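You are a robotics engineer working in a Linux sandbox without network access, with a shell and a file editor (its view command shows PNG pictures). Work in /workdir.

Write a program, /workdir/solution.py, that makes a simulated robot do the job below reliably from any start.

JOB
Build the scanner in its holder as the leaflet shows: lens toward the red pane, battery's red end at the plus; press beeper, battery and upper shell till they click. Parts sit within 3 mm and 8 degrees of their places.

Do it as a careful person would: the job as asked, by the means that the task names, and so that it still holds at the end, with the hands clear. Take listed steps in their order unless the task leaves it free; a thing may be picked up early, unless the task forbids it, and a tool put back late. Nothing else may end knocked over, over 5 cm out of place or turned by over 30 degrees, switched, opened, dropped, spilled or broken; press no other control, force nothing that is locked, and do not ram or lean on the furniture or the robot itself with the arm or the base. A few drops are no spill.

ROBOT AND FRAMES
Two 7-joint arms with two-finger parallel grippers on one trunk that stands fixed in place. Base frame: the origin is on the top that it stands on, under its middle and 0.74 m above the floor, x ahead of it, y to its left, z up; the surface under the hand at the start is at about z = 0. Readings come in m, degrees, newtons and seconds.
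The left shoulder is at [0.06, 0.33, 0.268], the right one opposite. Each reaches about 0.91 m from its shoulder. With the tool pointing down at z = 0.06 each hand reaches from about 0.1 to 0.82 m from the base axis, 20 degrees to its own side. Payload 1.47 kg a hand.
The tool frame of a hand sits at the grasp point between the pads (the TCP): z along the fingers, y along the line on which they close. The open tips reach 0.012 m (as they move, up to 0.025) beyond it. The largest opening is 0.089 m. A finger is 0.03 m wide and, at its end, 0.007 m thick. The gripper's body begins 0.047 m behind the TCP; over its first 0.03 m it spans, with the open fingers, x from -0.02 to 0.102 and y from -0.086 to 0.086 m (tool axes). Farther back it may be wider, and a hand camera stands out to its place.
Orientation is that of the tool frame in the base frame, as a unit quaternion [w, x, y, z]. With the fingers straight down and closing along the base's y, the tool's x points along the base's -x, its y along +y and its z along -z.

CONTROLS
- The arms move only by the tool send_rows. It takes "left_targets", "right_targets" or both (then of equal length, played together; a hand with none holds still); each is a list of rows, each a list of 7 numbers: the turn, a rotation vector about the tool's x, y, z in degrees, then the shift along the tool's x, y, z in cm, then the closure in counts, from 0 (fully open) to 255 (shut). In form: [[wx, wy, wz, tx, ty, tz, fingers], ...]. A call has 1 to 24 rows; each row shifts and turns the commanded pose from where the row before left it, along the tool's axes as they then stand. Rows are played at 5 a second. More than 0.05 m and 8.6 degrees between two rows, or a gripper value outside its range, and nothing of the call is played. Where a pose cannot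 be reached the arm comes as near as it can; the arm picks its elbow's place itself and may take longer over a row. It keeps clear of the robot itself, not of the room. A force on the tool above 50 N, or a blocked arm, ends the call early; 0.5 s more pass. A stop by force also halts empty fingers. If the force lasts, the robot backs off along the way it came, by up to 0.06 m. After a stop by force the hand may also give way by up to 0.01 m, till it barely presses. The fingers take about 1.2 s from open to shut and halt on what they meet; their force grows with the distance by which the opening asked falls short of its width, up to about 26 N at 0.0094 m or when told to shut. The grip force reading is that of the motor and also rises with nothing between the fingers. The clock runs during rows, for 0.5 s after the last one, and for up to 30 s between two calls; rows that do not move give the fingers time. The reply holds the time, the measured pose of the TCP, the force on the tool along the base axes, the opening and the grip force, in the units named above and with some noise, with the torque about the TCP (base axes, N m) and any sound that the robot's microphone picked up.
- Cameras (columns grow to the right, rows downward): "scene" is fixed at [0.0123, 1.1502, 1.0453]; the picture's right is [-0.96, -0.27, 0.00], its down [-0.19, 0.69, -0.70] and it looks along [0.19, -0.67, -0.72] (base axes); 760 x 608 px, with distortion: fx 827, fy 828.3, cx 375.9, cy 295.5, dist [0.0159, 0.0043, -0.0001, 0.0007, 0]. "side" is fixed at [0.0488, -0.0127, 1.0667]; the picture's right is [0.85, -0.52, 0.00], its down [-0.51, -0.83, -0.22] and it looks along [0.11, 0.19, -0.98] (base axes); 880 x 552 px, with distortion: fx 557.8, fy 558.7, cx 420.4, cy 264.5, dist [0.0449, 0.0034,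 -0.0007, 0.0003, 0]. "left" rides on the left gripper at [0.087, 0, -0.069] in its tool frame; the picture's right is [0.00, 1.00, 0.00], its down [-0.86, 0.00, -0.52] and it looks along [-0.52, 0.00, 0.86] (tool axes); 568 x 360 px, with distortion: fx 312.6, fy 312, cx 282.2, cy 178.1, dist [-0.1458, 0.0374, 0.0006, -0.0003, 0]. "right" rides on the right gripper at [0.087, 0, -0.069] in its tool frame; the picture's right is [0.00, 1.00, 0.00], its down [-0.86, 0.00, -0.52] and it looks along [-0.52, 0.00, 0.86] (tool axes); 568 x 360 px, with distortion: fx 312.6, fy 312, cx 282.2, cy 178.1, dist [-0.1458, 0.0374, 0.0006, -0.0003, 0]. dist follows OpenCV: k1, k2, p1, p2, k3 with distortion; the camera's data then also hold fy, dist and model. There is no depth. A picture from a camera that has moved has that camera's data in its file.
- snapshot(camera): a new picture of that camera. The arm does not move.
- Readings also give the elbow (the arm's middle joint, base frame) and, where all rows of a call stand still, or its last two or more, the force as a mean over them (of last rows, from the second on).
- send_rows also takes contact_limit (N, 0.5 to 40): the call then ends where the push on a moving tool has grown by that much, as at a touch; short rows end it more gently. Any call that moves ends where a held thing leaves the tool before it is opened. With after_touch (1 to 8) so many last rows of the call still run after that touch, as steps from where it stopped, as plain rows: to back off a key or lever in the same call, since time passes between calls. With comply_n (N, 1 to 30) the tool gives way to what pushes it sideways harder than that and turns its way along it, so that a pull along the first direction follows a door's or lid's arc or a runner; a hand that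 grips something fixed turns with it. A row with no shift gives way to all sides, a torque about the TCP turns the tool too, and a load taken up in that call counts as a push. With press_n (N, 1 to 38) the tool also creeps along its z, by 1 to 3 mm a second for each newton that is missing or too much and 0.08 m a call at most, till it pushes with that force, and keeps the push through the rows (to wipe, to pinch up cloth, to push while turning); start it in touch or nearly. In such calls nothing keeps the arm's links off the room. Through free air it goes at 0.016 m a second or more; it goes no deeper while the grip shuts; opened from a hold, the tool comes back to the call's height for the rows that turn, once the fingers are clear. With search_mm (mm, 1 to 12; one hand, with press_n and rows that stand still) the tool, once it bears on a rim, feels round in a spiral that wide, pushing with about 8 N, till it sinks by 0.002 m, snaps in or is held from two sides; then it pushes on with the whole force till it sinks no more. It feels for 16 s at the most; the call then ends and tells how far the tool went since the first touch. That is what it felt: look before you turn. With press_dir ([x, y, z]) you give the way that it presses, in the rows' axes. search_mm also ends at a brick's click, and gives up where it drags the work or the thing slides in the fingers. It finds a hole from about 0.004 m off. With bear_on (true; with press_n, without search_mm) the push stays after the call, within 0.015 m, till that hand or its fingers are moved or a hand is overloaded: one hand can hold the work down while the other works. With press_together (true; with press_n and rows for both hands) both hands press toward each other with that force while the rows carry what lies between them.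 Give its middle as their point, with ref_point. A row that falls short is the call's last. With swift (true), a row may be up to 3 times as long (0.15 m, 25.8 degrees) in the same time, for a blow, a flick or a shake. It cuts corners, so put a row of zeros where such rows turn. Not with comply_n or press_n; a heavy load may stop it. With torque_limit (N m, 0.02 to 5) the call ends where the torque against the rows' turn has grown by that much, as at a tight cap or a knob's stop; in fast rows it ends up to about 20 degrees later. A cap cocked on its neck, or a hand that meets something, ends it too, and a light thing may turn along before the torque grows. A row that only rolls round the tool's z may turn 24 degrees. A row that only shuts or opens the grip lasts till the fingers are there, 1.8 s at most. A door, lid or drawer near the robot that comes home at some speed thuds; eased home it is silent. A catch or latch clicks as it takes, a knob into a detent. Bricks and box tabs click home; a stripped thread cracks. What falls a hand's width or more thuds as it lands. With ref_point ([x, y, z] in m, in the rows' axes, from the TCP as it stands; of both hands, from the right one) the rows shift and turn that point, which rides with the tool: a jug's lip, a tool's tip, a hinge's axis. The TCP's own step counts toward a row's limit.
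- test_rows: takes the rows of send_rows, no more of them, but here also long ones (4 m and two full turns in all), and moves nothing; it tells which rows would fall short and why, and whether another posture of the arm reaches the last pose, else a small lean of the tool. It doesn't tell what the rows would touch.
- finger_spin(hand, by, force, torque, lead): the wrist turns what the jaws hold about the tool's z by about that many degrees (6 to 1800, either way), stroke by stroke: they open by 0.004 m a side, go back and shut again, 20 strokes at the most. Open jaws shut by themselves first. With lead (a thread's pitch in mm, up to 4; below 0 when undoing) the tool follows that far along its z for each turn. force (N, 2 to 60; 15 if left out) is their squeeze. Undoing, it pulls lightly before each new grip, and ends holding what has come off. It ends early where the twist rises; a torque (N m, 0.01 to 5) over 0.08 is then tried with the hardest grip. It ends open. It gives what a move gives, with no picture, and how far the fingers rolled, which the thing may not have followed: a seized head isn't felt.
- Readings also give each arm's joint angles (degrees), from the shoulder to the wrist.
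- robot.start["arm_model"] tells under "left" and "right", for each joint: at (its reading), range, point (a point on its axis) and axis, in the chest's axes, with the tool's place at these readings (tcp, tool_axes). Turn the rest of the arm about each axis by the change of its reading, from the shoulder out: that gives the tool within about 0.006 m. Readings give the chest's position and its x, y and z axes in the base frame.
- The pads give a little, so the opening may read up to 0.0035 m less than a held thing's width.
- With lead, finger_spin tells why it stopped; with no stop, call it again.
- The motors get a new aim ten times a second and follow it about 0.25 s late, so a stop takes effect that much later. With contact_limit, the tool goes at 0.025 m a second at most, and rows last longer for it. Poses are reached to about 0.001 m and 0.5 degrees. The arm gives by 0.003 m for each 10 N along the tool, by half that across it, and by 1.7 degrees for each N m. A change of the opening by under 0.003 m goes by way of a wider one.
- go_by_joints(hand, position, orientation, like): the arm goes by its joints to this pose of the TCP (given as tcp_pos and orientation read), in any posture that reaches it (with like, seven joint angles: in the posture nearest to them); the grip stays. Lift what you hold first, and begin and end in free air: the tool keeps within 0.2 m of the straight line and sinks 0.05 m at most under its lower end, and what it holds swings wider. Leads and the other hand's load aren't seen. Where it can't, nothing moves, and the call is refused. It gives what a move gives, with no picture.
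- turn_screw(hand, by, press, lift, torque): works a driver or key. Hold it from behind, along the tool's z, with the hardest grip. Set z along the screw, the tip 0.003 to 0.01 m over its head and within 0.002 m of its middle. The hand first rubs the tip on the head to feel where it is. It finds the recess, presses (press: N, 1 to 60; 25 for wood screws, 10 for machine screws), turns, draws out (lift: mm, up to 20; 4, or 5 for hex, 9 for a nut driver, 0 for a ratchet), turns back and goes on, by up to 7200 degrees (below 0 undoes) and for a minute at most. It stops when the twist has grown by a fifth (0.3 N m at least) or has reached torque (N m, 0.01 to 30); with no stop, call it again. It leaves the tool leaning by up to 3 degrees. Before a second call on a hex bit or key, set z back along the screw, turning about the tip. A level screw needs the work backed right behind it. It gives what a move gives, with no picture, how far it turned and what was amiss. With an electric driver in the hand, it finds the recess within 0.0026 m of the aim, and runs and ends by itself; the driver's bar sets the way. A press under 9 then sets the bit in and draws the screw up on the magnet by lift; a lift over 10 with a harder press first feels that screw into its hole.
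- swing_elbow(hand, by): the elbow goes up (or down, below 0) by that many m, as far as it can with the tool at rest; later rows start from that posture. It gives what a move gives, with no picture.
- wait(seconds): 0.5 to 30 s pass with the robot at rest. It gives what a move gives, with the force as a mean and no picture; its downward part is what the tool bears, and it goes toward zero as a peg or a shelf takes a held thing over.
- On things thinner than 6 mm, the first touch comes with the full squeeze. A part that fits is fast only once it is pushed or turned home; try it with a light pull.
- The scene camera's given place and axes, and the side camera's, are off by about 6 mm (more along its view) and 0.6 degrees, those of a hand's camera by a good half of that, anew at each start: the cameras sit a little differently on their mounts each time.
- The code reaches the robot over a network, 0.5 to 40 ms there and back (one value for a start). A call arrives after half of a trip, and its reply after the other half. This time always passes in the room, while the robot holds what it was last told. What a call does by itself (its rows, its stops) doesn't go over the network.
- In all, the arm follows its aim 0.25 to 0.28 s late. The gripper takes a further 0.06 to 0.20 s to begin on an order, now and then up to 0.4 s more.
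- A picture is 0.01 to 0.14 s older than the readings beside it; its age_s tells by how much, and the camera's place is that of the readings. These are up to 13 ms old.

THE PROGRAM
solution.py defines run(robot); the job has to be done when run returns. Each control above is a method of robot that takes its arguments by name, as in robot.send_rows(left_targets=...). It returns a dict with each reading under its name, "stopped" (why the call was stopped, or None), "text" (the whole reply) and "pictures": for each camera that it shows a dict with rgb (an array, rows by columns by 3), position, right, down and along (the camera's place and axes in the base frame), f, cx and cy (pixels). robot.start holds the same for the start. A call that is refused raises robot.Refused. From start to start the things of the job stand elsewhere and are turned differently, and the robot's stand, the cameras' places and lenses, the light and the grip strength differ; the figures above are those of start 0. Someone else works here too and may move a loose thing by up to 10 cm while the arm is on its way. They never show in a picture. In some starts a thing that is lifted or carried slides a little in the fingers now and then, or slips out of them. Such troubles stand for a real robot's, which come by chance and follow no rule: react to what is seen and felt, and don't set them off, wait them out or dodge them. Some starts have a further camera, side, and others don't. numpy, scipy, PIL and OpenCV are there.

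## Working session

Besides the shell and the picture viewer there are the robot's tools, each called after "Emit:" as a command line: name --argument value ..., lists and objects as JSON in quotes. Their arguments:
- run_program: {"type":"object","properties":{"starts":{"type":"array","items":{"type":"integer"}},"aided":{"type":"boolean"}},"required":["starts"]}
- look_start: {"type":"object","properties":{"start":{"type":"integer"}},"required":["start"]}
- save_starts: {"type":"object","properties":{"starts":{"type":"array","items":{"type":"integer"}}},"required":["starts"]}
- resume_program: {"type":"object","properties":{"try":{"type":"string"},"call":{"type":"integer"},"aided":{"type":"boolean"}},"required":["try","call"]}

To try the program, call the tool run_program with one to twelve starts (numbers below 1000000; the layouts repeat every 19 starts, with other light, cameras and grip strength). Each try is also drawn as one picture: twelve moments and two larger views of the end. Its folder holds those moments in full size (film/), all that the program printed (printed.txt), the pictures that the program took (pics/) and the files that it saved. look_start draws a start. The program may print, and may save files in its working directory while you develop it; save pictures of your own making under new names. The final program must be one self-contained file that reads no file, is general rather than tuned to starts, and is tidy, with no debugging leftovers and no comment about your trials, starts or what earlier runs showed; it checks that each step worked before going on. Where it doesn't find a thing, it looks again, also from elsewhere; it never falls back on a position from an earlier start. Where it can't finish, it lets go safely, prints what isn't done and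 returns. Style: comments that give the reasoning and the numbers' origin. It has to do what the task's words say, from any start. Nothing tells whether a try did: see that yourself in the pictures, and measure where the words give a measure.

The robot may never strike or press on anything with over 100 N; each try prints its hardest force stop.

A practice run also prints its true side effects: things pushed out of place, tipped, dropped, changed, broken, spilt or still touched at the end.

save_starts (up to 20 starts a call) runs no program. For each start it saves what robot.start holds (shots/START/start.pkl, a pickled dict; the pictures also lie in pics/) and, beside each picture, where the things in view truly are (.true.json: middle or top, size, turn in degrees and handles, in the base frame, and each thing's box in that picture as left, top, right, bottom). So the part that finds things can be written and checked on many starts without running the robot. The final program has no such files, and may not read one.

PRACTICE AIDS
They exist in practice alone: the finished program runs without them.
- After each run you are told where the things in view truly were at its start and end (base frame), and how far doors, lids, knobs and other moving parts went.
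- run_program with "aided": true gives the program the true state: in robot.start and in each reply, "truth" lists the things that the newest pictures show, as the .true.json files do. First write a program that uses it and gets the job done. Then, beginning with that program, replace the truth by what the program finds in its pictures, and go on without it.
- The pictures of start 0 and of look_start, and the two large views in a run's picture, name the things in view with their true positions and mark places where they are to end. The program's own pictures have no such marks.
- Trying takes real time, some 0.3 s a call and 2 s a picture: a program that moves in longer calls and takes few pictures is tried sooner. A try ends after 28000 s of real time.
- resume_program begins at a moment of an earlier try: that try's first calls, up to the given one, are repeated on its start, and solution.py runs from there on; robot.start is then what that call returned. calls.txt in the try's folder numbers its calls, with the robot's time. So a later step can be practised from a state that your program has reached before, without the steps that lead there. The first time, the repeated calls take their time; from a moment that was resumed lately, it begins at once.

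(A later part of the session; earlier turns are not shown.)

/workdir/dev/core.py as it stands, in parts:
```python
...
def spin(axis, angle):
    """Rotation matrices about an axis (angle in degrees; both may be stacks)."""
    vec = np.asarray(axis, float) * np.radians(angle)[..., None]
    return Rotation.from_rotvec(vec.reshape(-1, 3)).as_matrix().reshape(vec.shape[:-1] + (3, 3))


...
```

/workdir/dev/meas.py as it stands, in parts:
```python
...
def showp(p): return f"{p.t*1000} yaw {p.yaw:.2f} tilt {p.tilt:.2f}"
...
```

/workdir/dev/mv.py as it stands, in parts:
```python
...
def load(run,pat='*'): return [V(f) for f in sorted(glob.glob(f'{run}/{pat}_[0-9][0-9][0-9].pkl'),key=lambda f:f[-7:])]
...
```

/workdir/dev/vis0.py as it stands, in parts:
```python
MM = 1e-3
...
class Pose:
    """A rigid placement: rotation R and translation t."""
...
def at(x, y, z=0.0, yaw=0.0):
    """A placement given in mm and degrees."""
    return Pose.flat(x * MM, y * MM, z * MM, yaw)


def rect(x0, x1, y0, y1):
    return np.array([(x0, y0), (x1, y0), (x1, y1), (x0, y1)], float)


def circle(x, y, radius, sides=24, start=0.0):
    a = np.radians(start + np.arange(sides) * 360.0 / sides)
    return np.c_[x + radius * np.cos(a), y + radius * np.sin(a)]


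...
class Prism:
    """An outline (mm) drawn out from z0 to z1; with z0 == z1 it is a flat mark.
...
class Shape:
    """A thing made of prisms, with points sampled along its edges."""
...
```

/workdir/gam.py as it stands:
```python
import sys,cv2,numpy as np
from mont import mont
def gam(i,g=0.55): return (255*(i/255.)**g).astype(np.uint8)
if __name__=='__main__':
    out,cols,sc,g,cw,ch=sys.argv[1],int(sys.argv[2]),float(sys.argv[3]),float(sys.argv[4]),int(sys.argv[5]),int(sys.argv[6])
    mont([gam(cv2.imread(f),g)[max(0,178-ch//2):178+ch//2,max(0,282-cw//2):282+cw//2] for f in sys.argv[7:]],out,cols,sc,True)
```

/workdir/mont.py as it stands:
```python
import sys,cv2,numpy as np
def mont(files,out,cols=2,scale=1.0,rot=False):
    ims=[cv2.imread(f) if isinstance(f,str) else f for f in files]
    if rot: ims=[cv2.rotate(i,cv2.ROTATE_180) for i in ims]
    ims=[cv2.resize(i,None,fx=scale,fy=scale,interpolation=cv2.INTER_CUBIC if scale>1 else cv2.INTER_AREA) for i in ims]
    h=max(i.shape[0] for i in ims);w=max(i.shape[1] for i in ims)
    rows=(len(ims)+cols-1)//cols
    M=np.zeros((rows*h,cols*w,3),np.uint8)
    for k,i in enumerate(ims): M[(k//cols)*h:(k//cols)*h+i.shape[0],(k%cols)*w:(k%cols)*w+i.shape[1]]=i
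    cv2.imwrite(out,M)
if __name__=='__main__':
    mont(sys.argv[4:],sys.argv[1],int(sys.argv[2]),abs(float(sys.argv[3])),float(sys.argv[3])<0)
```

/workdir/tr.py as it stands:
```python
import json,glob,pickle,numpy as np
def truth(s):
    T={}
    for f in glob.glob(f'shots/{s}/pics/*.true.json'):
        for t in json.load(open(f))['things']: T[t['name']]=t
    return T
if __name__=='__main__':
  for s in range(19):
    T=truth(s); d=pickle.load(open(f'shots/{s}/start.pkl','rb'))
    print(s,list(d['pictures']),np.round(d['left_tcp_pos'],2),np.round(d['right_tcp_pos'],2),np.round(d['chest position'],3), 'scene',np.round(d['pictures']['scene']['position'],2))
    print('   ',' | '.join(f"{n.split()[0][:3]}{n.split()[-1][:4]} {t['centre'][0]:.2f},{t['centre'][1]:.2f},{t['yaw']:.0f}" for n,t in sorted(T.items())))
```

```bash
cd /workdir; python3 gam.py /tmp/a.png 2 2 0.5 400 300 runs/003_start1/lowertop_007.png runs/003_start1/lowertop_016.png runs/003_start1/lowertop_025.png runs/003_start1/holder_030.png; python3 tr.py
```

```text
0 ['scene', 'right', 'left', 'side'] [0.4  0.53 0.35] [0.46 0.04 0.25] [-0.     0.     0.268] scene [0.01 1.15 1.05]
    blabeep 0.51,-0.03,-32 | blubatt 0.30,0.06,-85 | chaplat 0.34,0.11,-85 | greboar 0.33,-0.05,67 | grelens 0.30,0.11,-85 | lealeaf 0.56,0.22,-85 | lowshel 0.18,0.47,-6 | oratrig 0.41,-0.08,68 | redpane 0.25,0.11,-85 | scaengi 0.40,-0.18,-64 | smarack 0.30,0.09,-85 | uppshel 0.44,0.56,-121 | whiswit 0.19,-0.07,-83
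1 ['scene', 'right', 'left', 'side'] [0.43 0.17 0.29] [ 0.37 -0.13  0.33] [0.    0.    0.268] scene [ 0.31 -0.61  0.76]
    blabeep 0.17,0.05,37 | blubatt 0.26,-0.19,-106 | chaplat 0.32,-0.15,-106 | greboar 0.33,-0.06,161 | grelens 0.27,-0.14,-106 | lealeaf 0.56,0.02,-77 | lowshel 0.20,0.18,-99 | oratrig 0.23,-0.28,-145 | redpane 0.23,-0.13,-106 | scaengi 0.15,-0.25,157 | smarack 0.27,-0.16,-106 | uppshel 0.29,0.48,-151 | whiswit 0.34,-0.28,9
2 ['scene', 'right', 'left', 'side'] [0.46 0.23 0.32] [ 0.44 -0.14  0.25] [ 0.    -0.     0.268] scene [ 0.3  -0.69  0.67]
    blabeep 0.34,-0.24,-168 | blubatt 0.18,-0.19,-88 | chaplat 0.23,-0.13,-88 | greboar 0.46,-0.24,52 | grelens 0.18,-0.13,-88 | lealeaf 0.54,0.09,-93 | lowshel 0.27,0.29,-97 | oratrig 0.36,0.19,-60 | redpane 0.14,-0.14,-88 | scaengi 0.18,-0.26,40 | smarack 0.18,-0.16,-88 | uppshel 0.30,0.49,-109 | whiswit 0.26,-0.05,60
3 ['scene', 'right', 'left', 'side'] [0.38 0.08 0.3 ] [ 0.49 -0.4   0.3 ] [-0.    -0.     0.268] scene [ 0.23 -0.79  0.7 ]
    blabeep 0.21,-0.30,95 | blubatt 0.36,-0.26,-74 | chaplat 0.39,-0.19,-74 | greboar 0.21,-0.43,28 | grelens 0.34,-0.20,-74 | lealeaf 0.61,-0.03,-91 | lowshel 0.39,0.11,86 | oratrig 0.18,-0.17,176 | redpane 0.30,-0.22,-74 | scaengi 0.48,-0.13,106 | smarack 0.35,-0.23,-74 | uppshel 0.21,0.31,7 | whiswit 0.20,-0.25,-33
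4 ['scene', 'right', 'left', 'side'] [0.43 0.17 0.3 ] [ 0.44 -0.13  0.29] [ 0.    -0.     0.268] scene [ 0.47 -0.74  0.48]
    blabeep 0.16,-0.20,-22 | blubatt 0.31,-0.13,-94 | chaplat 0.36,-0.08,-94 | greboar 0.29,-0.27,171 | grelens 0.31,-0.08,-94 | lealeaf 0.60,0.07,-90 | lowshel 0.40,0.21,43 | oratrig 0.46,-0.25,-93 | redpane 0.27,-0.07,-94 | scaengi 0.14,-0.02,156 | smarack 0.31,-0.10,-94 | uppshel 0.46,0.44,-145 | whiswit 0.31,-0.32,-104
5 ['scene', 'right', 'left', 'side'] [0.38 0.09 0.31] [ 0.45 -0.3   0.26] [-0.     0.     0.268] scene [-0.08  0.07  1.05]
    blabeep 0.29,-0.26,-3 | blubatt 0.16,-0.17,-76 | chaplat 0.19,-0.10,-76 | greboar 0.16,-0.29,-174 | grelens 0.14,-0.12,-76 | lealeaf 0.55,-0.00,-87 | lowshel 0.20,0.20,103 | oratrig 0.22,-0.38,-15 | redpane 0.10,-0.13,-76 | scaengi 0.31,-0.29,101 | smarack 0.15,-0.14,-76 | uppshel 0.31,0.38,-70 | whiswit 0.44,-0.24,-131
6 ['scene', 'right', 'left', 'side'] [0.33 0.5  0.35] [0.46 0.02 0.24] [-0.     0.     0.268] scene [ 0.35 -0.58  0.65]
    blabeep 0.32,-0.07,-102 | blubatt 0.29,0.01,-93 | chaplat 0.34,0.07,-93 | greboar 0.49,0.03,53 | grelens 0.30,0.07,-93 | lealeaf 0.61,0.29,-92 | lowshel 0.36,0.44,68 | oratrig 0.37,-0.08,-34 | redpane 0.25,0.07,-93 | scaengi 0.11,0.03,154 | smarack 0.30,0.04,-93 | uppshel 0.10,0.59,-95 | whiswit 0.21,-0.16,76
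7 ['scene', 'right', 'left', 'side'] [0.37 0.14 0.32] [ 0.43 -0.18  0.26] [-0.    -0.     0.268] scene [-0.02 -0.12  1.11]
    blabeep 0.16,-0.31,-80 | blubatt 0.32,-0.20,-75 | chaplat 0.34,-0.14,-75 | greboar 0.06,-0.14,-162 | grelens 0.30,-0.15,-75 | lealeaf 0.59,-0.03,-88 | lowshel 0.37,0.20,36 | oratrig 0.17,0.08,126 | redpane 0.26,-0.16,-75 | scaengi 0.27,-0.28,49 | smarack 0.31,-0.18,-75 | uppshel 0.36,0.48,-1 | whiswit 0.45,-0.10,-159
8 ['scene', 'right', 'left', 'side'] [0.45 0.12 0.25] [ 0.42 -0.19  0.24] [-0.    -0.     0.268] scene [-0.24 -0.33  1.  ]
    blabeep 0.11,-0.23,-112 | blubatt 0.35,-0.21,-89 | chaplat 0.40,-0.15,-89 | greboar 0.13,-0.04,-167 | grelens 0.35,-0.15,-89 | lealeaf 0.60,0.07,-90 | lowshel 0.34,0.22,96 | oratrig 0.47,-0.05,-118 | redpane 0.31,-0.15,-89 | scaengi 0.39,-0.07,154 | smarack 0.35,-0.18,-89 | uppshel 0.32,0.41,147 | whiswit 0.56,-0.32,-167
9 ['scene', 'right', 'left', 'side'] [0.39 0.06 0.31] [ 0.37 -0.28  0.34] [ 0.    -0.     0.268] scene [-0.17 -0.44  0.91]
    blabeep 0.14,-0.17,-88 | blubatt 0.24,-0.32,-107 | chaplat 0.30,-0.28,-107 | greboar 0.37,-0.39,-172 | grelens 0.25,-0.27,-107 | lealeaf 0.58,-0.01,-89 | lowshel 0.28,0.11,-59 | oratrig 0.32,-0.17,-134 | redpane 0.21,-0.26,-107 | scaengi 0.38,-0.32,115 | smarack 0.25,-0.29,-107 | uppshel 0.39,0.32,119 | whiswit 0.45,-0.26,61
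10 ['scene', 'right', 'left', 'side'] [0.43 0.17 0.31] [ 0.37 -0.12  0.3 ] [-0.    -0.     0.268] scene [-0.21 -0.4   0.85]
    blabeep 0.34,-0.33,-127 | blubatt 0.29,-0.21,-73 | chaplat 0.32,-0.15,-73 | greboar 0.05,-0.25,17 | grelens 0.28,-0.16,-73 | lealeaf 0.54,0.09,-90 | lowshel 0.25,0.29,-95 | oratrig 0.23,-0.06,44 | redpane 0.23,-0.17,-73 | scaengi 0.35,-0.07,-176 | smarack 0.28,-0.18,-73 | uppshel 0.28,0.48,-111 | whiswit 0.40,-0.14,96
11 ['scene', 'right', 'left', 'side'] [0.36 0.14 0.33] [ 0.44 -0.15  0.27] [0.    0.    0.268] scene [-0.21 -0.37  0.92]
    blabeep 0.09,-0.04,164 | blubatt 0.23,-0.20,-87 | chaplat 0.27,-0.14,-87 | greboar 0.27,-0.29,98 | grelens 0.23,-0.14,-87 | lealeaf 0.51,-0.06,-100 | lowshel 0.18,0.17,-168 | oratrig 0.06,-0.12,52 | redpane 0.18,-0.14,-87 | scaengi 0.08,-0.00,-144 | smarack 0.23,-0.17,-87 | uppshel 0.31,0.42,-76 | whiswit 0.23,-0.37,-38
12 ['scene', 'right', 'left', 'side'] [0.38 0.27 0.32] [ 0.38 -0.07  0.32] [-0.     0.     0.268] scene [-0.21  0.48  0.96]
    blabeep 0.17,-0.20,90 | blubatt 0.31,-0.14,-100 | chaplat 0.36,-0.09,-100 | greboar 0.28,-0.38,163 | grelens 0.32,-0.08,-100 | lealeaf 0.60,0.06,-89 | lowshel 0.33,0.28,-81 | oratrig 0.03,-0.24,-158 | redpane 0.27,-0.07,-100 | scaengi 0.11,-0.01,52 | smarack 0.31,-0.11,-100 | uppshel 0.34,0.49,-107 | whiswit 0.15,-0.11,51
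13 ['scene', 'right', 'left', 'side'] [0.43 0.17 0.25] [ 0.42 -0.19  0.3 ] [-0.     0.     0.268] scene [-0.01 -0.44  0.88]
    blabeep 0.32,-0.31,19 | blubatt 0.16,-0.10,-113 | chaplat 0.22,-0.07,-113 | greboar 0.36,-0.12,166 | grelens 0.18,-0.05,-113 | lealeaf 0.57,0.07,-88 | lowshel 0.19,0.18,121 | oratrig 0.35,-0.18,-29 | redpane 0.14,-0.04,-113 | scaengi 0.25,-0.31,176 | smarack 0.17,-0.08,-113 | uppshel 0.21,0.40,-100 | whiswit 0.44,-0.03,-166
14 ['scene', 'right', 'left', 'side'] [0.38 0.08 0.29] [ 0.42 -0.19  0.3 ] [-0.    -0.     0.268] scene [0.58 0.74 0.66]
    blabeep 0.17,-0.25,-27 | blubatt 0.40,-0.21,-69 | chaplat 0.42,-0.14,-69 | greboar 0.10,-0.09,79 | grelens 0.38,-0.16,-69 | lealeaf 0.61,0.07,-92 | lowshel 0.28,0.23,-98 | oratrig 0.47,0.04,111 | redpane 0.34,-0.17,-69 | scaengi 0.23,-0.08,-102 | smarack 0.39,-0.18,-69 | uppshel 0.32,0.41,79 | whiswit 0.27,-0.40,-18
15 ['scene', 'right', 'left', 'side'] [0.54 0.03 0.3 ] [ 0.37 -0.28  0.33] [-0.     0.     0.268] scene [ 0.6  -0.68  0.78]
    blabeep 0.43,-0.21,-126 | blubatt 0.28,-0.25,-84 | chaplat 0.32,-0.19,-84 | greboar 0.13,-0.15,-27 | grelens 0.27,-0.20,-84 | lealeaf 0.60,-0.05,-93 | lowshel 0.28,0.11,81 | oratrig 0.34,-0.40,-158 | redpane 0.23,-0.20,-84 | scaengi 0.45,-0.43,24 | smarack 0.28,-0.22,-84 | uppshel 0.39,0.40,-52 | whiswit 0.19,-0.41,-37
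16 ['scene', 'right', 'left', 'side'] [0.45 0.47 0.29] [0.46 0.03 0.3 ] [0.    0.    0.268] scene [-0.43 -0.44  0.35]
    blabeep 0.16,-0.15,69 | blubatt 0.20,0.07,-87 | chaplat 0.24,0.13,-87 | greboar 0.25,-0.04,52 | grelens 0.20,0.13,-87 | lealeaf 0.61,0.23,-90 | lowshel 0.33,0.47,-62 | oratrig 0.47,0.35,-179 | redpane 0.15,0.12,-87 | scaengi 0.37,0.00,-10 | smarack 0.20,0.10,-87 | uppshel 0.11,0.62,-74 | whiswit 0.40,0.13,78
17 ['scene', 'right', 'left', 'side'] [0.41 0.21 0.29] [ 0.38 -0.09  0.33] [ 0.    -0.     0.268] scene [-0.12 -0.3   0.92]
    blabeep 0.17,-0.05,-42 | blubatt 0.27,-0.22,-81 | chaplat 0.30,-0.16,-81 | greboar 0.12,-0.18,-43 | grelens 0.26,-0.17,-81 | lealeaf 0.55,0.05,-97 | lowshel 0.19,0.23,-88 | oratrig 0.21,-0.30,123 | redpane 0.21,-0.17,-81 | scaengi 0.32,-0.09,-55 | smarack 0.26,-0.19,-81 | uppshel 0.30,0.46,-80 | whiswit 0.38,-0.13,-55
18 ['scene', 'right', 'left', 'side'] [0.35 0.53 0.35] [0.39 0.03 0.29] [-0.     0.     0.268] scene [0.04 1.06 0.69]
    blabeep 0.07,0.11,-129 | blubatt 0.29,0.04,-80 | chaplat 0.32,0.10,-80 | greboar 0.46,-0.12,-160 | grelens 0.28,0.09,-80 | lealeaf 0.61,0.26,-91 | lowshel 0.38,0.41,79 | oratrig 0.22,0.36,-116 | redpane 0.23,0.08,-80 | scaengi 0.47,0.16,-7 | smarack 0.28,0.07,-80 | uppshel 0.17,0.53,-157 | whiswit 0.37,-0.06,-59
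```

View /tmp/a.png

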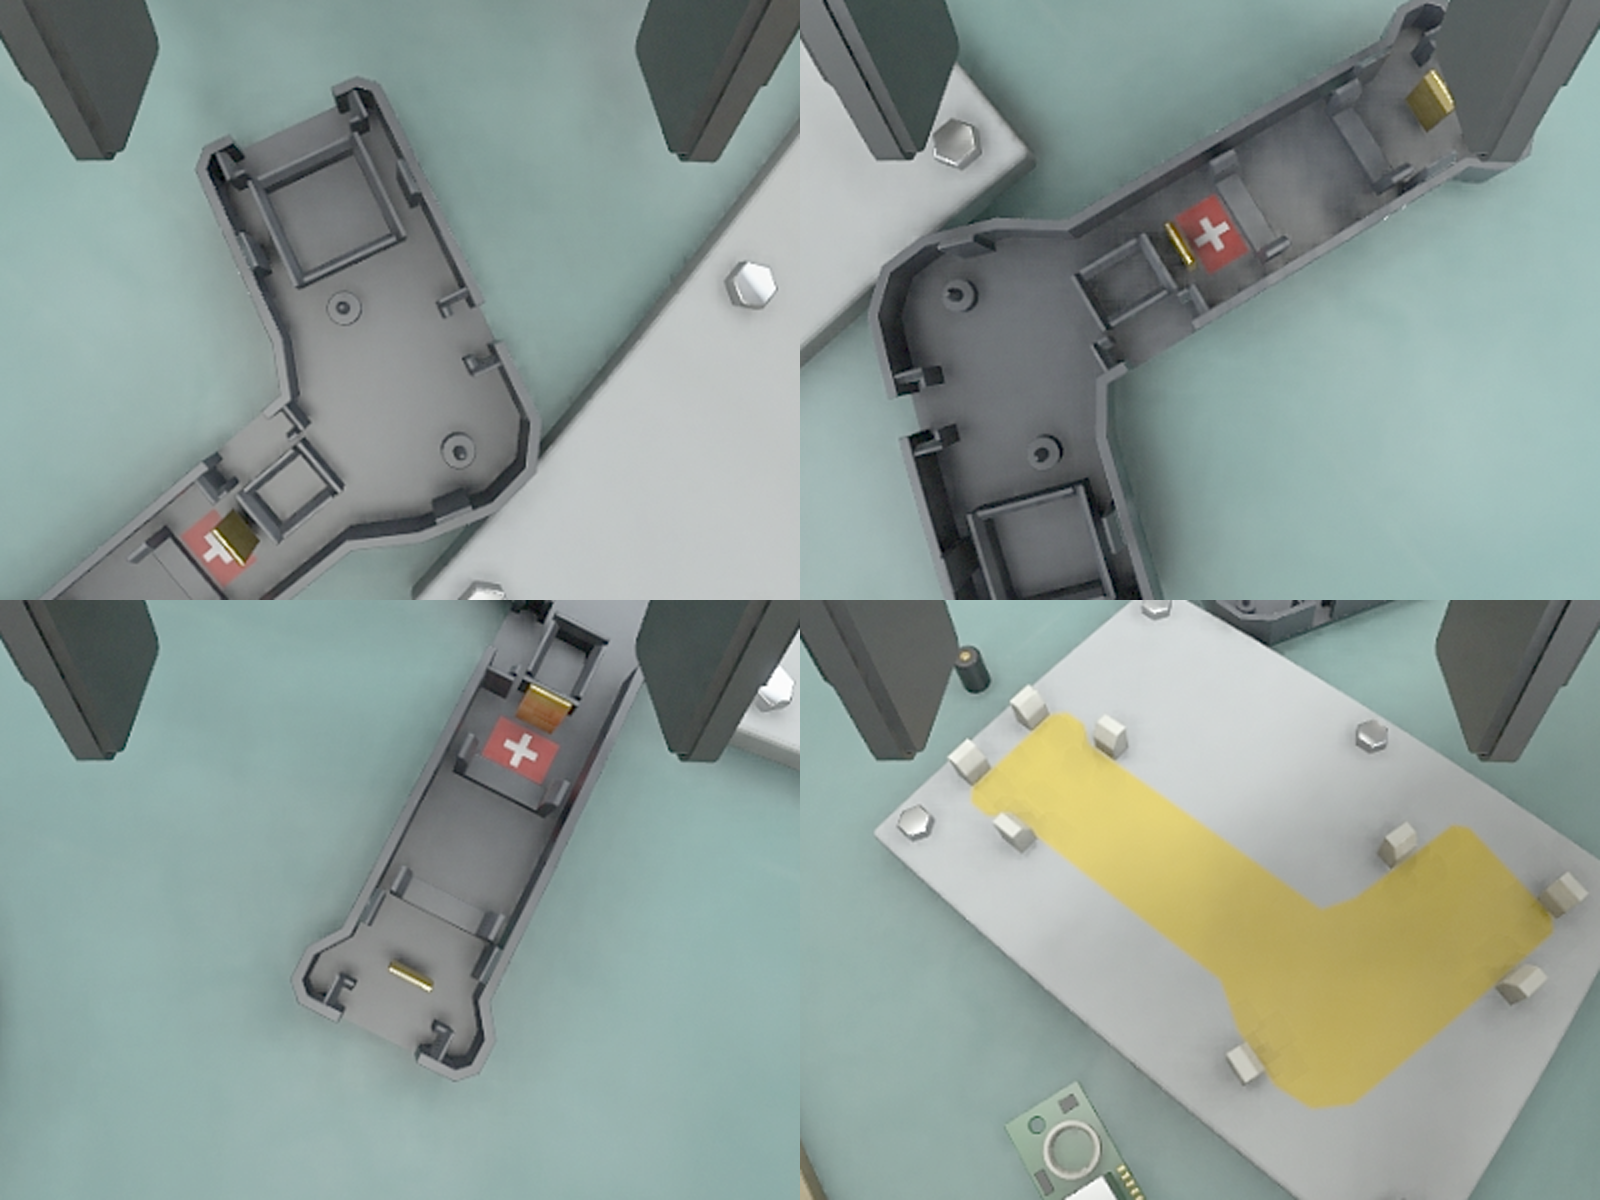

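```bash
cd /workdir/dev; python3 - <<'E'
from meas import *
G2,fix=pickle.load(open('h2.pk','rb'))
for pr,pose in G2:
    print(showp(pose))
    for p in pr: print(p.edges,round(p.z0/MM,1),round(p.z1/MM,1),p.place.t*1000,p.place.yaw,[tuple(round(float(x),1) for x in v) for v in p.v/MM][:7],len(p.v))
E
python3 m8.py | tail -30; python3 m4.py | tail -45
```

```text
[305.08  49.74   0.  ] yaw -90.12 tilt 0.00
 0.0 10.0 [0. 0. 0.] 0.0 [(-72.0, -103.0), (72.0, -103.0), (72.0, 106.5), (-72.0, 106.5)] 4
tbu 11.0 11.0 [0. 0. 0.] 0.0 [(-38.3, 87.5), (-42.5, 85.1), (-52.2, 48.4), (-49.1, 43.2), (-7.7, 32.8), (2.0, 26.2), (1.9, -68.4)] 19
[194.86 181.31   0.  ] yaw -98.95 tilt 0.00
t 0.0 15.8 [0. 0. 0.] 0.0 [(-50.3, 54.7), (-52.0, 48.3), (-48.9, 43.2), (-7.5, 32.7), (2.1, 26.3), (2.1, 21.2), (4.3, 21.2)] 12
t 0.0 15.8 [0. 0. 0.] 0.0 [(2.2, 4.0), (2.1, -68.3), (-2.8, -75.9), (-2.8, -83.3), (1.3, -87.5), (10.5, -87.5), (10.5, -85.0)] 12
t 0.0 15.7 [0. 0. 0.] 0.0 [(29.7, -87.4), (39.2, -87.4), (43.1, -83.2), (43.1, -75.8), (37.9, -68.2), (37.9, 16.7), (47.3, 31.3)] 22
t 0.0 15.8 [0. 0. 0.] 0.0 [(15.4, 74.2), (-37.6, 87.6), (-42.2, 84.9), (-43.8, 78.8), (-41.5, 78.2), (-40.2, 83.4), (-37.4, 85.0)] 8
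b 1.4 2.0 [0. 0. 0.] 0.0 [(-38.6, 86.9), (-42.2, 84.8), (-51.8, 48.6), (-48.7, 43.5), (-7.5, 33.1), (2.2, 26.6), (2.1, -68.8)] 19
tbu 4.1 4.1 [0. 0. 0.] 0.0 [(11.9, -16.5), (28.1, -16.5), (28.1, -5.5), (11.9, -5.5)] 4
median 0.285 mount [-0.25 -2.59  8.52] [-0.17 -0.02 -0.23]
[194.86 181.31  -0.  ] yaw -98.95 tilt 0.00
0 z 4.0 12.0 mid [-51.6   52.21] size [ 0.88 25.72]
1 z 4.0 11.9 mid [-25.91  52.25] size [ 0.97 25.81]
2 z 4.0 12.0 mid [-38.81  65.64] size [26.7   0.98]
3 z 4.0 11.9 mid [-38.8  38.9] size [26.65  1.04]
4 z 4.0 15.0 mid [-56.94  69.22] size [7.   0.87]
5 z 4.0 15.0 mid [-56.89  35.31] size [6.99 0.91]
6 z 4.0 15.0 mid [-53.83  66.45] size [0.93 2.41]
7 z 4.0 14.9 mid [-8.81 69.69] size [0.88 7.01]
8 z 4.0 14.9 mid [ 9.11 69.54] size [0.78 6.77]
9 z 4.0 7.9 mid [-16.78  46.36] size [7.51 7.56]
10 z 4.0 7.9 mid [24.08 56.26] size [7.33 7.56]
11 z 8.0 11.0 mid [-16.85  46.25] size [3.06 3.18]
12 z 8.0 11.0 mid [24.11 56.28] size [3.42 3.02]
13 z 4.0 14.8 mid [ 7.6  25.52] size [6.99 0.74]
14 z 4.0 14.9 mid [ 7.85 -0.41] size [6.7  0.85]
15 z 4.0 10.8 mid [13.13 12.55] size [ 0.92 17.68]
16 z 4.0 10.8 mid [26.88 12.58] size [ 0.96 14.68]
17 z 4.0 10.9 mid [20.   21.92] size [14.65  0.96]
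18 z 4.0 10.9 mid [20.03  3.2 ] size [14.51  0.97]
19 z 4.0 19.7 mid [19.99 -3.2 ] size [10.17  1.28]
20 z 4.0 19.7 mid [ 20.03 -71.5 ] size [10.15  0.72]
21 z 4.0 17.4 mid [  8.26 -20.45] size [1.21 6.02]
22 z 4.0 17.4 mid [ 31.81 -20.42] size [1.2  5.94]
23 z 4.0 17.3 mid [  8.28 -53.45] size [1.24 6.07]
24 z 4.0 17.3 mid [ 31.82 -53.38] size [1.18 5.98]
25 z 4.0 6.6 mid [ 20.04 -20.4 ] size [19.01  5.83]
26 z 4.0 14.8 mid [  6.1  -81.54] size [0.85 6.81]
27 z 4.0 14.8 mid [ 34.07 -81.43] size [0.9  7.03]
[326.81 -55.36  -0.  ] yaw 161.67 tilt 0.00 0.46938075258553963
[175.34  46.74  -0.  ] yaw 17.29 tilt 0.00 0.5934141742835094
[ 264.34 -164.49   -0.  ] yaw -106.31 tilt 0.00 0.3458292590856497
[292.13 480.31  -0.  ] yaw -150.81 tilt 0.00 0.5943809322067353
median 0.285 mount [-0.25 -2.59  8.52] [-0.17 -0.02 -0.23]
[326.97 -54.95  -0.  ] yaw 161.54 tilt 0.00
 p0 z 0.00 -0.33 x -25.91 25.49 y -11.80 13.49
 p1 z 2.00 15.57 x -15.56 -2.07 y -6.87 8.51
 p2 z 2.00 4.01 round [ 8.79 -1.19] r 7.99
 p3 z 5.45 5.45 round [ 8.84 -1.06] r 7.18
 p4 z 0.17 0.17 round [20.25  4.74] r 2.42
 p5 z 0.38 0.38 round [-20.91  -5.12] r 2.44
 p6 z 0.98 0.98 x -23.85 -18.67 y 2.24 9.52
 p7 z 0.86 0.86 x 18.65 22.88 y -8.81 -3.55
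 p8 z 0.83 0.83 x 1.64 8.85 y 8.69 11.95
[175.13  46.82  -0.  ] yaw 21.35 tilt 0.00
 p0 z -0.33 14.01 round [-0.02 -0.  ] r 5.41
 p1 z 14.45 14.45 round [ 0.02 -0.02] r 1.75
[ 264.59 -163.98   -0.  ] yaw -106.07 tilt 0.00
 p0 z 0.00 6.30 x -54.18 55.48 y -69.76 69.73
 p1 z 14.00 29.45 x -39.14 -9.58 y -46.84 -43.16
 p2 z 14.00 29.59 x -31.09 -17.58 y -1.83 1.90
 p3 z 14.00 29.81 x -35.95 -12.64 y 43.01 46.91
 p4 z 8.00 11.70 x 16.81 20.99 y -27.83 27.84
 p5 z 8.00 11.88 x 40.59 44.59 y -27.77 27.85
 p6 z -32.43 31.78 (8.8, -0.0), (8.6, 0.9), (6.7, 5.7), (5.8, 6.8), (3.3, 8.7), (1.2, 9.6), (-0.7, 9.8), (-2.9, 9.5), (-5.1, 8.7), (-3.7, 9.7), (-7.3, 5.0), (-9.8, -1.1), (-9.7, 0.2), (-9.3, -2.4), (-9.5, -2.0), (-7.3, -4.9), (-5.0, -6.7), (-2.8, -7.5), (-1.2, -7.8), (1.4, -7.4), (4.0, -6.4), (10.5, -1.3), (4.3, -9.4), (9.0, 1.9)
 p7 z 19.95 32.50 (8.9, -2.7), (8.1, 3.3), (7.1, 5.7), (6.8, 6.2), (4.6, 7.9), (2.4, 8.8), (0.0, 9.1), (-2.4, 8.8), (-4.6, 7.8), (-6.5, 6.4), (-9.1, 2.9), (-9.6, 2.0), (-9.7, 0.8), (-9.4, -1.4), (-8.6, -3.5), (-6.9, -5.7), (-5.0, -7.1), (-2.8, -8.1), (-0.9, -8.3), (1.6, -8.0), (3.4, -7.3), (8.7, -3.2), (7.8, -4.3), (9.1, -1.2)
[292.1  480.25  -0.  ] yaw -150.96 tilt 0.00
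 p0 z -2.12 14.16 (-37.8, 87.0), (-41.6, 84.8), (-51.3, 48.1), (-48.7, 43.8), (-7.2, 33.3), (2.8, 26.5), (2.7, -68.5), (-2.2, -76.2), (-2.2, -83.3), (1.3, -86.9), (38.9, -86.9), (42.8, -82.8), (42.8, -75.7), (37.7, -68.2), (37.7, 17.0), (46.9, 31.3), (51.5, 48.0), (50.6, 57.8), (41.6, 66.9)
 p1 z 14.00 15.70 (-38.7, 85.4), (-40.6, 84.3), (-50.1, 48.4), (-47.7, 44.4), (-7.5, 34.3), (3.7, 26.7), (3.7, -67.8), (-1.2, -75.4), (-1.2, -82.6), (2.4, -86.3), (38.1, -86.3), (41.6, -82.6), (41.6, -75.8), (36.6, -68.5), (36.6, 19.3), (45.0, 32.3), (49.2, 47.8), (48.2, 58.5), (41.7, 65.0)
 p2 z 16.15 16.15 x -22.32 21.77 y -9.25 8.83
 p3 z 15.87 15.87 x 9.20 31.26 y -10.94 -7.83
 p4 z 15.85 15.85 x 9.25 31.28 y -34.95 -31.83
 p5 z 15.88 15.88 x 9.23 31.34 y -58.94 -55.84
[ 335.45 -279.19   -0.  ] yaw 9.10 tilt 0.00 0.7510410803458067 mount [ 0.75 -0.9   4.38] [ 0.62 -0.35  0.26]
```

```bash
cd /workdir/dev; cat > parts0.py <<'E'
# ---------------------------------------------------------------------------------------------
# The things. Sizes are in mm, measured in the hand cameras' pictures. Each thing's frame lies
# under the middle of its bounding box; the holder shares the frame of the shell that it takes.

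OUTLINE = [(-38.3, 87.5), (-42.5, 85.1), (-52.2, 48.4), (-49.1, 43.2), (-7.7, 32.8), (2.0, 26.2), (2.0, -68.4),
           (-2.8, -75.8), (-2.8, -83.3), (1.2, -87.4), (39.2, -87.4), (43.2, -83.1), (43.2, -75.6), (38.0, -68.1),
           (38.0, 16.8), (47.2, 31.0), (51.8, 47.8), (50.8, 58.3), (42.3, 66.9)]
HEAD = at(0, 0, 0, -15)  # the scanner's head is bent against its handle
PLATE_TOP = 12.0


def block(x0, x1, y0, y1, z0, z1, colour, edges="tbu", place=Pose(), side=None):
    return Prism(rect(x0, x1, y0, y1), z0, z1, colour, edges, place, side)


def mark(outline, z, colour, place=Pose()):
    return Prism(outline, z, z, colour, "t", place)


def frame(x0, x1, y0, y1, z0, z1, place=Pose()):
    """The four thin walls of a pocket in the shell; only their crests show."""
    walls = [(x0, x0 + 1, y0, y1), (x1 - 1, x1, y0, y1), (x0, x1, y0, y0 + 1), (x0, x1, y1 - 1, y1)]
    return [block(*wall, z0, z1, "shell", "t", place) for wall in walls]


HOLDER = Shape(
    [block(-71.6, 71.5, -102.8, 106.2, 0, PLATE_TOP, "steel", ""), mark(OUTLINE, PLATE_TOP, "yellow")]
    + [Prism(circle(x, y, 5, 8), PLATE_TOP, PLATE_TOP + 11, "steel", "")
       for x, y in ((-47, 85), (-13.5, 87), (-28, 34.5), (54, 37.5), (-2.5, -61), (44, -61), (6.5, -91), (34.7, -91))])

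LOWER_WALLS = [
    [(-50.3, 54.7), (-52, 48.3), (-48.9, 43.2), (-7.5, 32.7), (2.1, 26.3), (2.1, 21.2), (4.3, 21.2), (4.3, 27.5),
     (-6.7, 34.9), (-47.1, 45.1), (-49.4, 48.9), (-48, 54.1)],
    [(2.2, 4), (2.1, -68.3), (-2.8, -75.9), (-2.8, -83.3), (1.3, -87.5), (10.5, -87.5), (10.5, -85), (2, -85),
     (-0.5, -82.4), (-0.5, -76.6), (4.4, -69), (4.5, 4)],
    [(29.7, -87.4), (39.2, -87.4), (43.1, -83.2), (43.1, -75.8), (37.9, -68.2), (37.9, 16.7), (47.3, 31.3),
     (51.8, 47.6), (50.8, 58.2), (42.6, 66.5), (24, 71.2), (23.4, 69), (41.3, 64.5), (48.6, 57.2), (49.5, 47.4),
     (45.3, 32.4), (35.6, 17.2), (35.6, -69), (40.6, -76.4), (40.6, -82.1), (38.1, -84.9), (29.7, -84.9)],
    [(15.4, 74.2), (-37.6, 87.6), (-42.2, 84.9), (-43.8, 78.8), (-41.5, 78.2), (-40.2, 83.4), (-37.4, 85),
     (14.8, 71.8)]]
LOWER = Shape(
    [Prism(OUTLINE, 1.5, 4, "shell", "b"), mark(rect(12, 28, -16.5, -5.5), 4.1, "red")]
    + frame(-52.1, -25.4, 38.4, 66.1, 4, 12, HEAD) + frame(12.7, 27.4, 2.7, 22.4, 4, 10.9)
    + [Prism(wall, 4, 15.8, "shell", "t") for wall in LOWER_WALLS]
    + [block(15, 25, y - 0.6, y + 0.6, 4, 19.7, "metal", "t") for y in (-3.2, -71.5)])

UPPER_TOP = [(-37.6, 85.6), (-41.1, 83.9), (-50.4, 48.6), (-48.0, 44.6), (-7.1, 34.3), (3.6, 27.0), (3.6, -68.8),
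             (-1.2, -76.2), (-1.2, -82.6), (1.9, -85.9), (38.4, -85.9), (41.6, -82.5), (41.6, -76.0),
             (36.4, -68.5), (36.4, 17.3), (45.7, 31.6), (50.2, 48.0), (49.3, 57.6), (41.5, 65.4)]
UPPER = Shape(
    [Prism(OUTLINE, 0, 15.5, "shell", "tb"), Prism(UPPER_TOP, 15.5, 17, "shell", ""),
     mark(rect(-22, 22, -9, 9), 17.1, "white", at(0.4, 54.2, 0, -15))]
    + [mark(rect(9.2, 31.3, -10.9 - 8 * k, -7.9 - 8 * k), 17.1, "shell") for k in range(7)])

LENS_FACE = at(-10.3, 0, 11) * Pose(spin([0, 1, 0], -90.0))
ENGINE = Shape([block(-10.3, 10.3, -10.75, 10.75, 0, 22, "metal"), mark(rect(-10.3, -3.7, -9.5, 9.5), 22.1, "black"),
                Prism(rect(-9.5, 9.5, -9.5, 9.5), 0.1, 0.1, "black", "", LENS_FACE)])
BOARD = Shape(
    [block(-25.6, 25.6, -12.6, 12.6, 0, 1.6, "green", "t")]
    + [mark(circle(x, y, 2.4), 1.6, "green") for x, y in ((-20.7, -6.0), (20.45, 3.9))]
    + [mark(rect(*chip), 2.4, "black")
       for chip in ((-23.6, -18.5, 1.4, 8.7), (18.9, 23.1, -9.7, -4.4), (1.8, 9, 7.8, 11.1))]
    + [Prism(circle(9, -2, 8), 1.6, 6, "steel", "t"), mark(circle(9, -2, 6.3), 6.1, "green"),
       block(-15.5, -1.8, -7.7, 7.7, 1.6, 17, "metal", "tu")])
BEEPER = Shape([Prism(circle(0, 0, 5.45), 0, 16, "black"), mark(circle(0, 0, 1.75, 12), 16.1, "yellow")])
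SWITCH = Shape([block(-4.5, 4.5, -7, 7, 0, 21, "white")])
TRIGGER = Shape([Prism([(8.4, -10.8), (8.4, 10.8), (4.5, 10.8), (4.5, 7.3), (-4.4, 7.3), (-5.6, 1.1), (-8.7, -6.1),
                        (-8.3, -7.3), (4.5, -7.3), (4.5, -10.8)], 0, 22, "orange")])
PANE = Shape([block(-14.9, 14.9, -1.9, 1.9, 0, 23, "ruby")])
LENS = Shape([block(-6.9, 6.9, -1.9, 1.9, 0, 23, "lime")])
CONTACT = Shape([block(-11.9, 11.9, -1.9, 1.9, 0, 23, "metal")])
BATTERY_AXIS = at(0, 0, 9) * Pose(spin([1, 0, 0], -90.0))
BATTERY = Shape([Prism(circle(0, 0, 9), -32.5, 20, "blue", place=BATTERY_AXIS),
                 Prism(circle(0, 0, 9), 20, 32.5, "red", place=BATTERY_AXIS)])
RACK = Shape([block(-55, 55, -70, 70, 0, 8, "wood", "t")]
             + [block(x, x + 4, -28, 28, 8, 13, "wood", "t") for x in (16.9, 40.6)])


class Part:
    """A part of the scanner.

    seat: its place in the lower shell's frame. grip: where the middle between the fingertips goes,
    with the fingers closing along its y. width: what they meet there (mm). period: the turn that
    leaves the part looking the same. in_rack: where the rack keeps it.
    """

    def __init__(self, name, shape, seat, grip, width, period=360, in_rack=None):
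        self.name, self.shape, self.seat, self.grip = name, shape, seat, grip
        self.width, self.period, self.in_rack = width * MM, period, in_rack


# The seated parts stand 9 to 11 mm over the shell's wall, so the fingertips take their top 8 mm.
# The grips are set off sideways where the 30 mm wide fingers would land on a neighbour, and the
# plates are held by their ends because no finger fits in beside their faces.
LOWER_SHELL = Part("lower shell", LOWER, at(0, 0, 0), at(20, -25, 4, 90), 36)
UPPER_SHELL = Part("upper shell", UPPER, at(0, 0, 15), at(20, -10, 5, 90), 36)
PARTS = [
    LOWER_SHELL,
    Part("scan engine", ENGINE, HEAD * at(-38.78, 52.27, 4), at(0, 0, 14), 21.5),
    Part("red pane", PANE, HEAD * at(-57.5, 52.27, 4, 90), at(0, 0, 15, 90), 30, 180, at(-24.6, -45, 8)),
    Part("lamp lens", LENS, HEAD * at(0.15, 70.1, 4), at(0, 0, 15, 90), 14, 180, at(-24.6, 0, 8)),
    Part("board", BOARD, HEAD * at(3.78, 52.3, 8), at(-8.65, -3, 10, 90), 13.7),
    Part("beeper", BEEPER, HEAD * at(12.78, 50.3, 9.6), at(7, 0, 9), 11, 30),
    Part("switch", SWITCH, at(20, 12.56, 4), at(0, 3, 14, 90), 9, 180),
    Part("trigger", TRIGGER, at(0.45, 12.56, 4), at(-2, 0, 14), 21.6),
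    Part("battery", BATTERY, at(20.04, -37.2, 6.6), at(0, 0, 6, 90), 18, 360, at(30.7, 0, 8)),
    Part("contact plate", CONTACT, at(20.08, -82.2, 4), at(0, 0, 15, 90), 24, 180, at(-24.6, 45, 8)),
    UPPER_SHELL,
]
E
cd ..; python3 gam.py /tmp/a.png 3 2 0.7 260 200 runs/003_start1/rack_05[1-6].png;  python3 mont.py /tmp/b.png 3 0.8 shots/{11,6,1,4,14,16}/pics/000_scene.png
```

```text
(no output)
```

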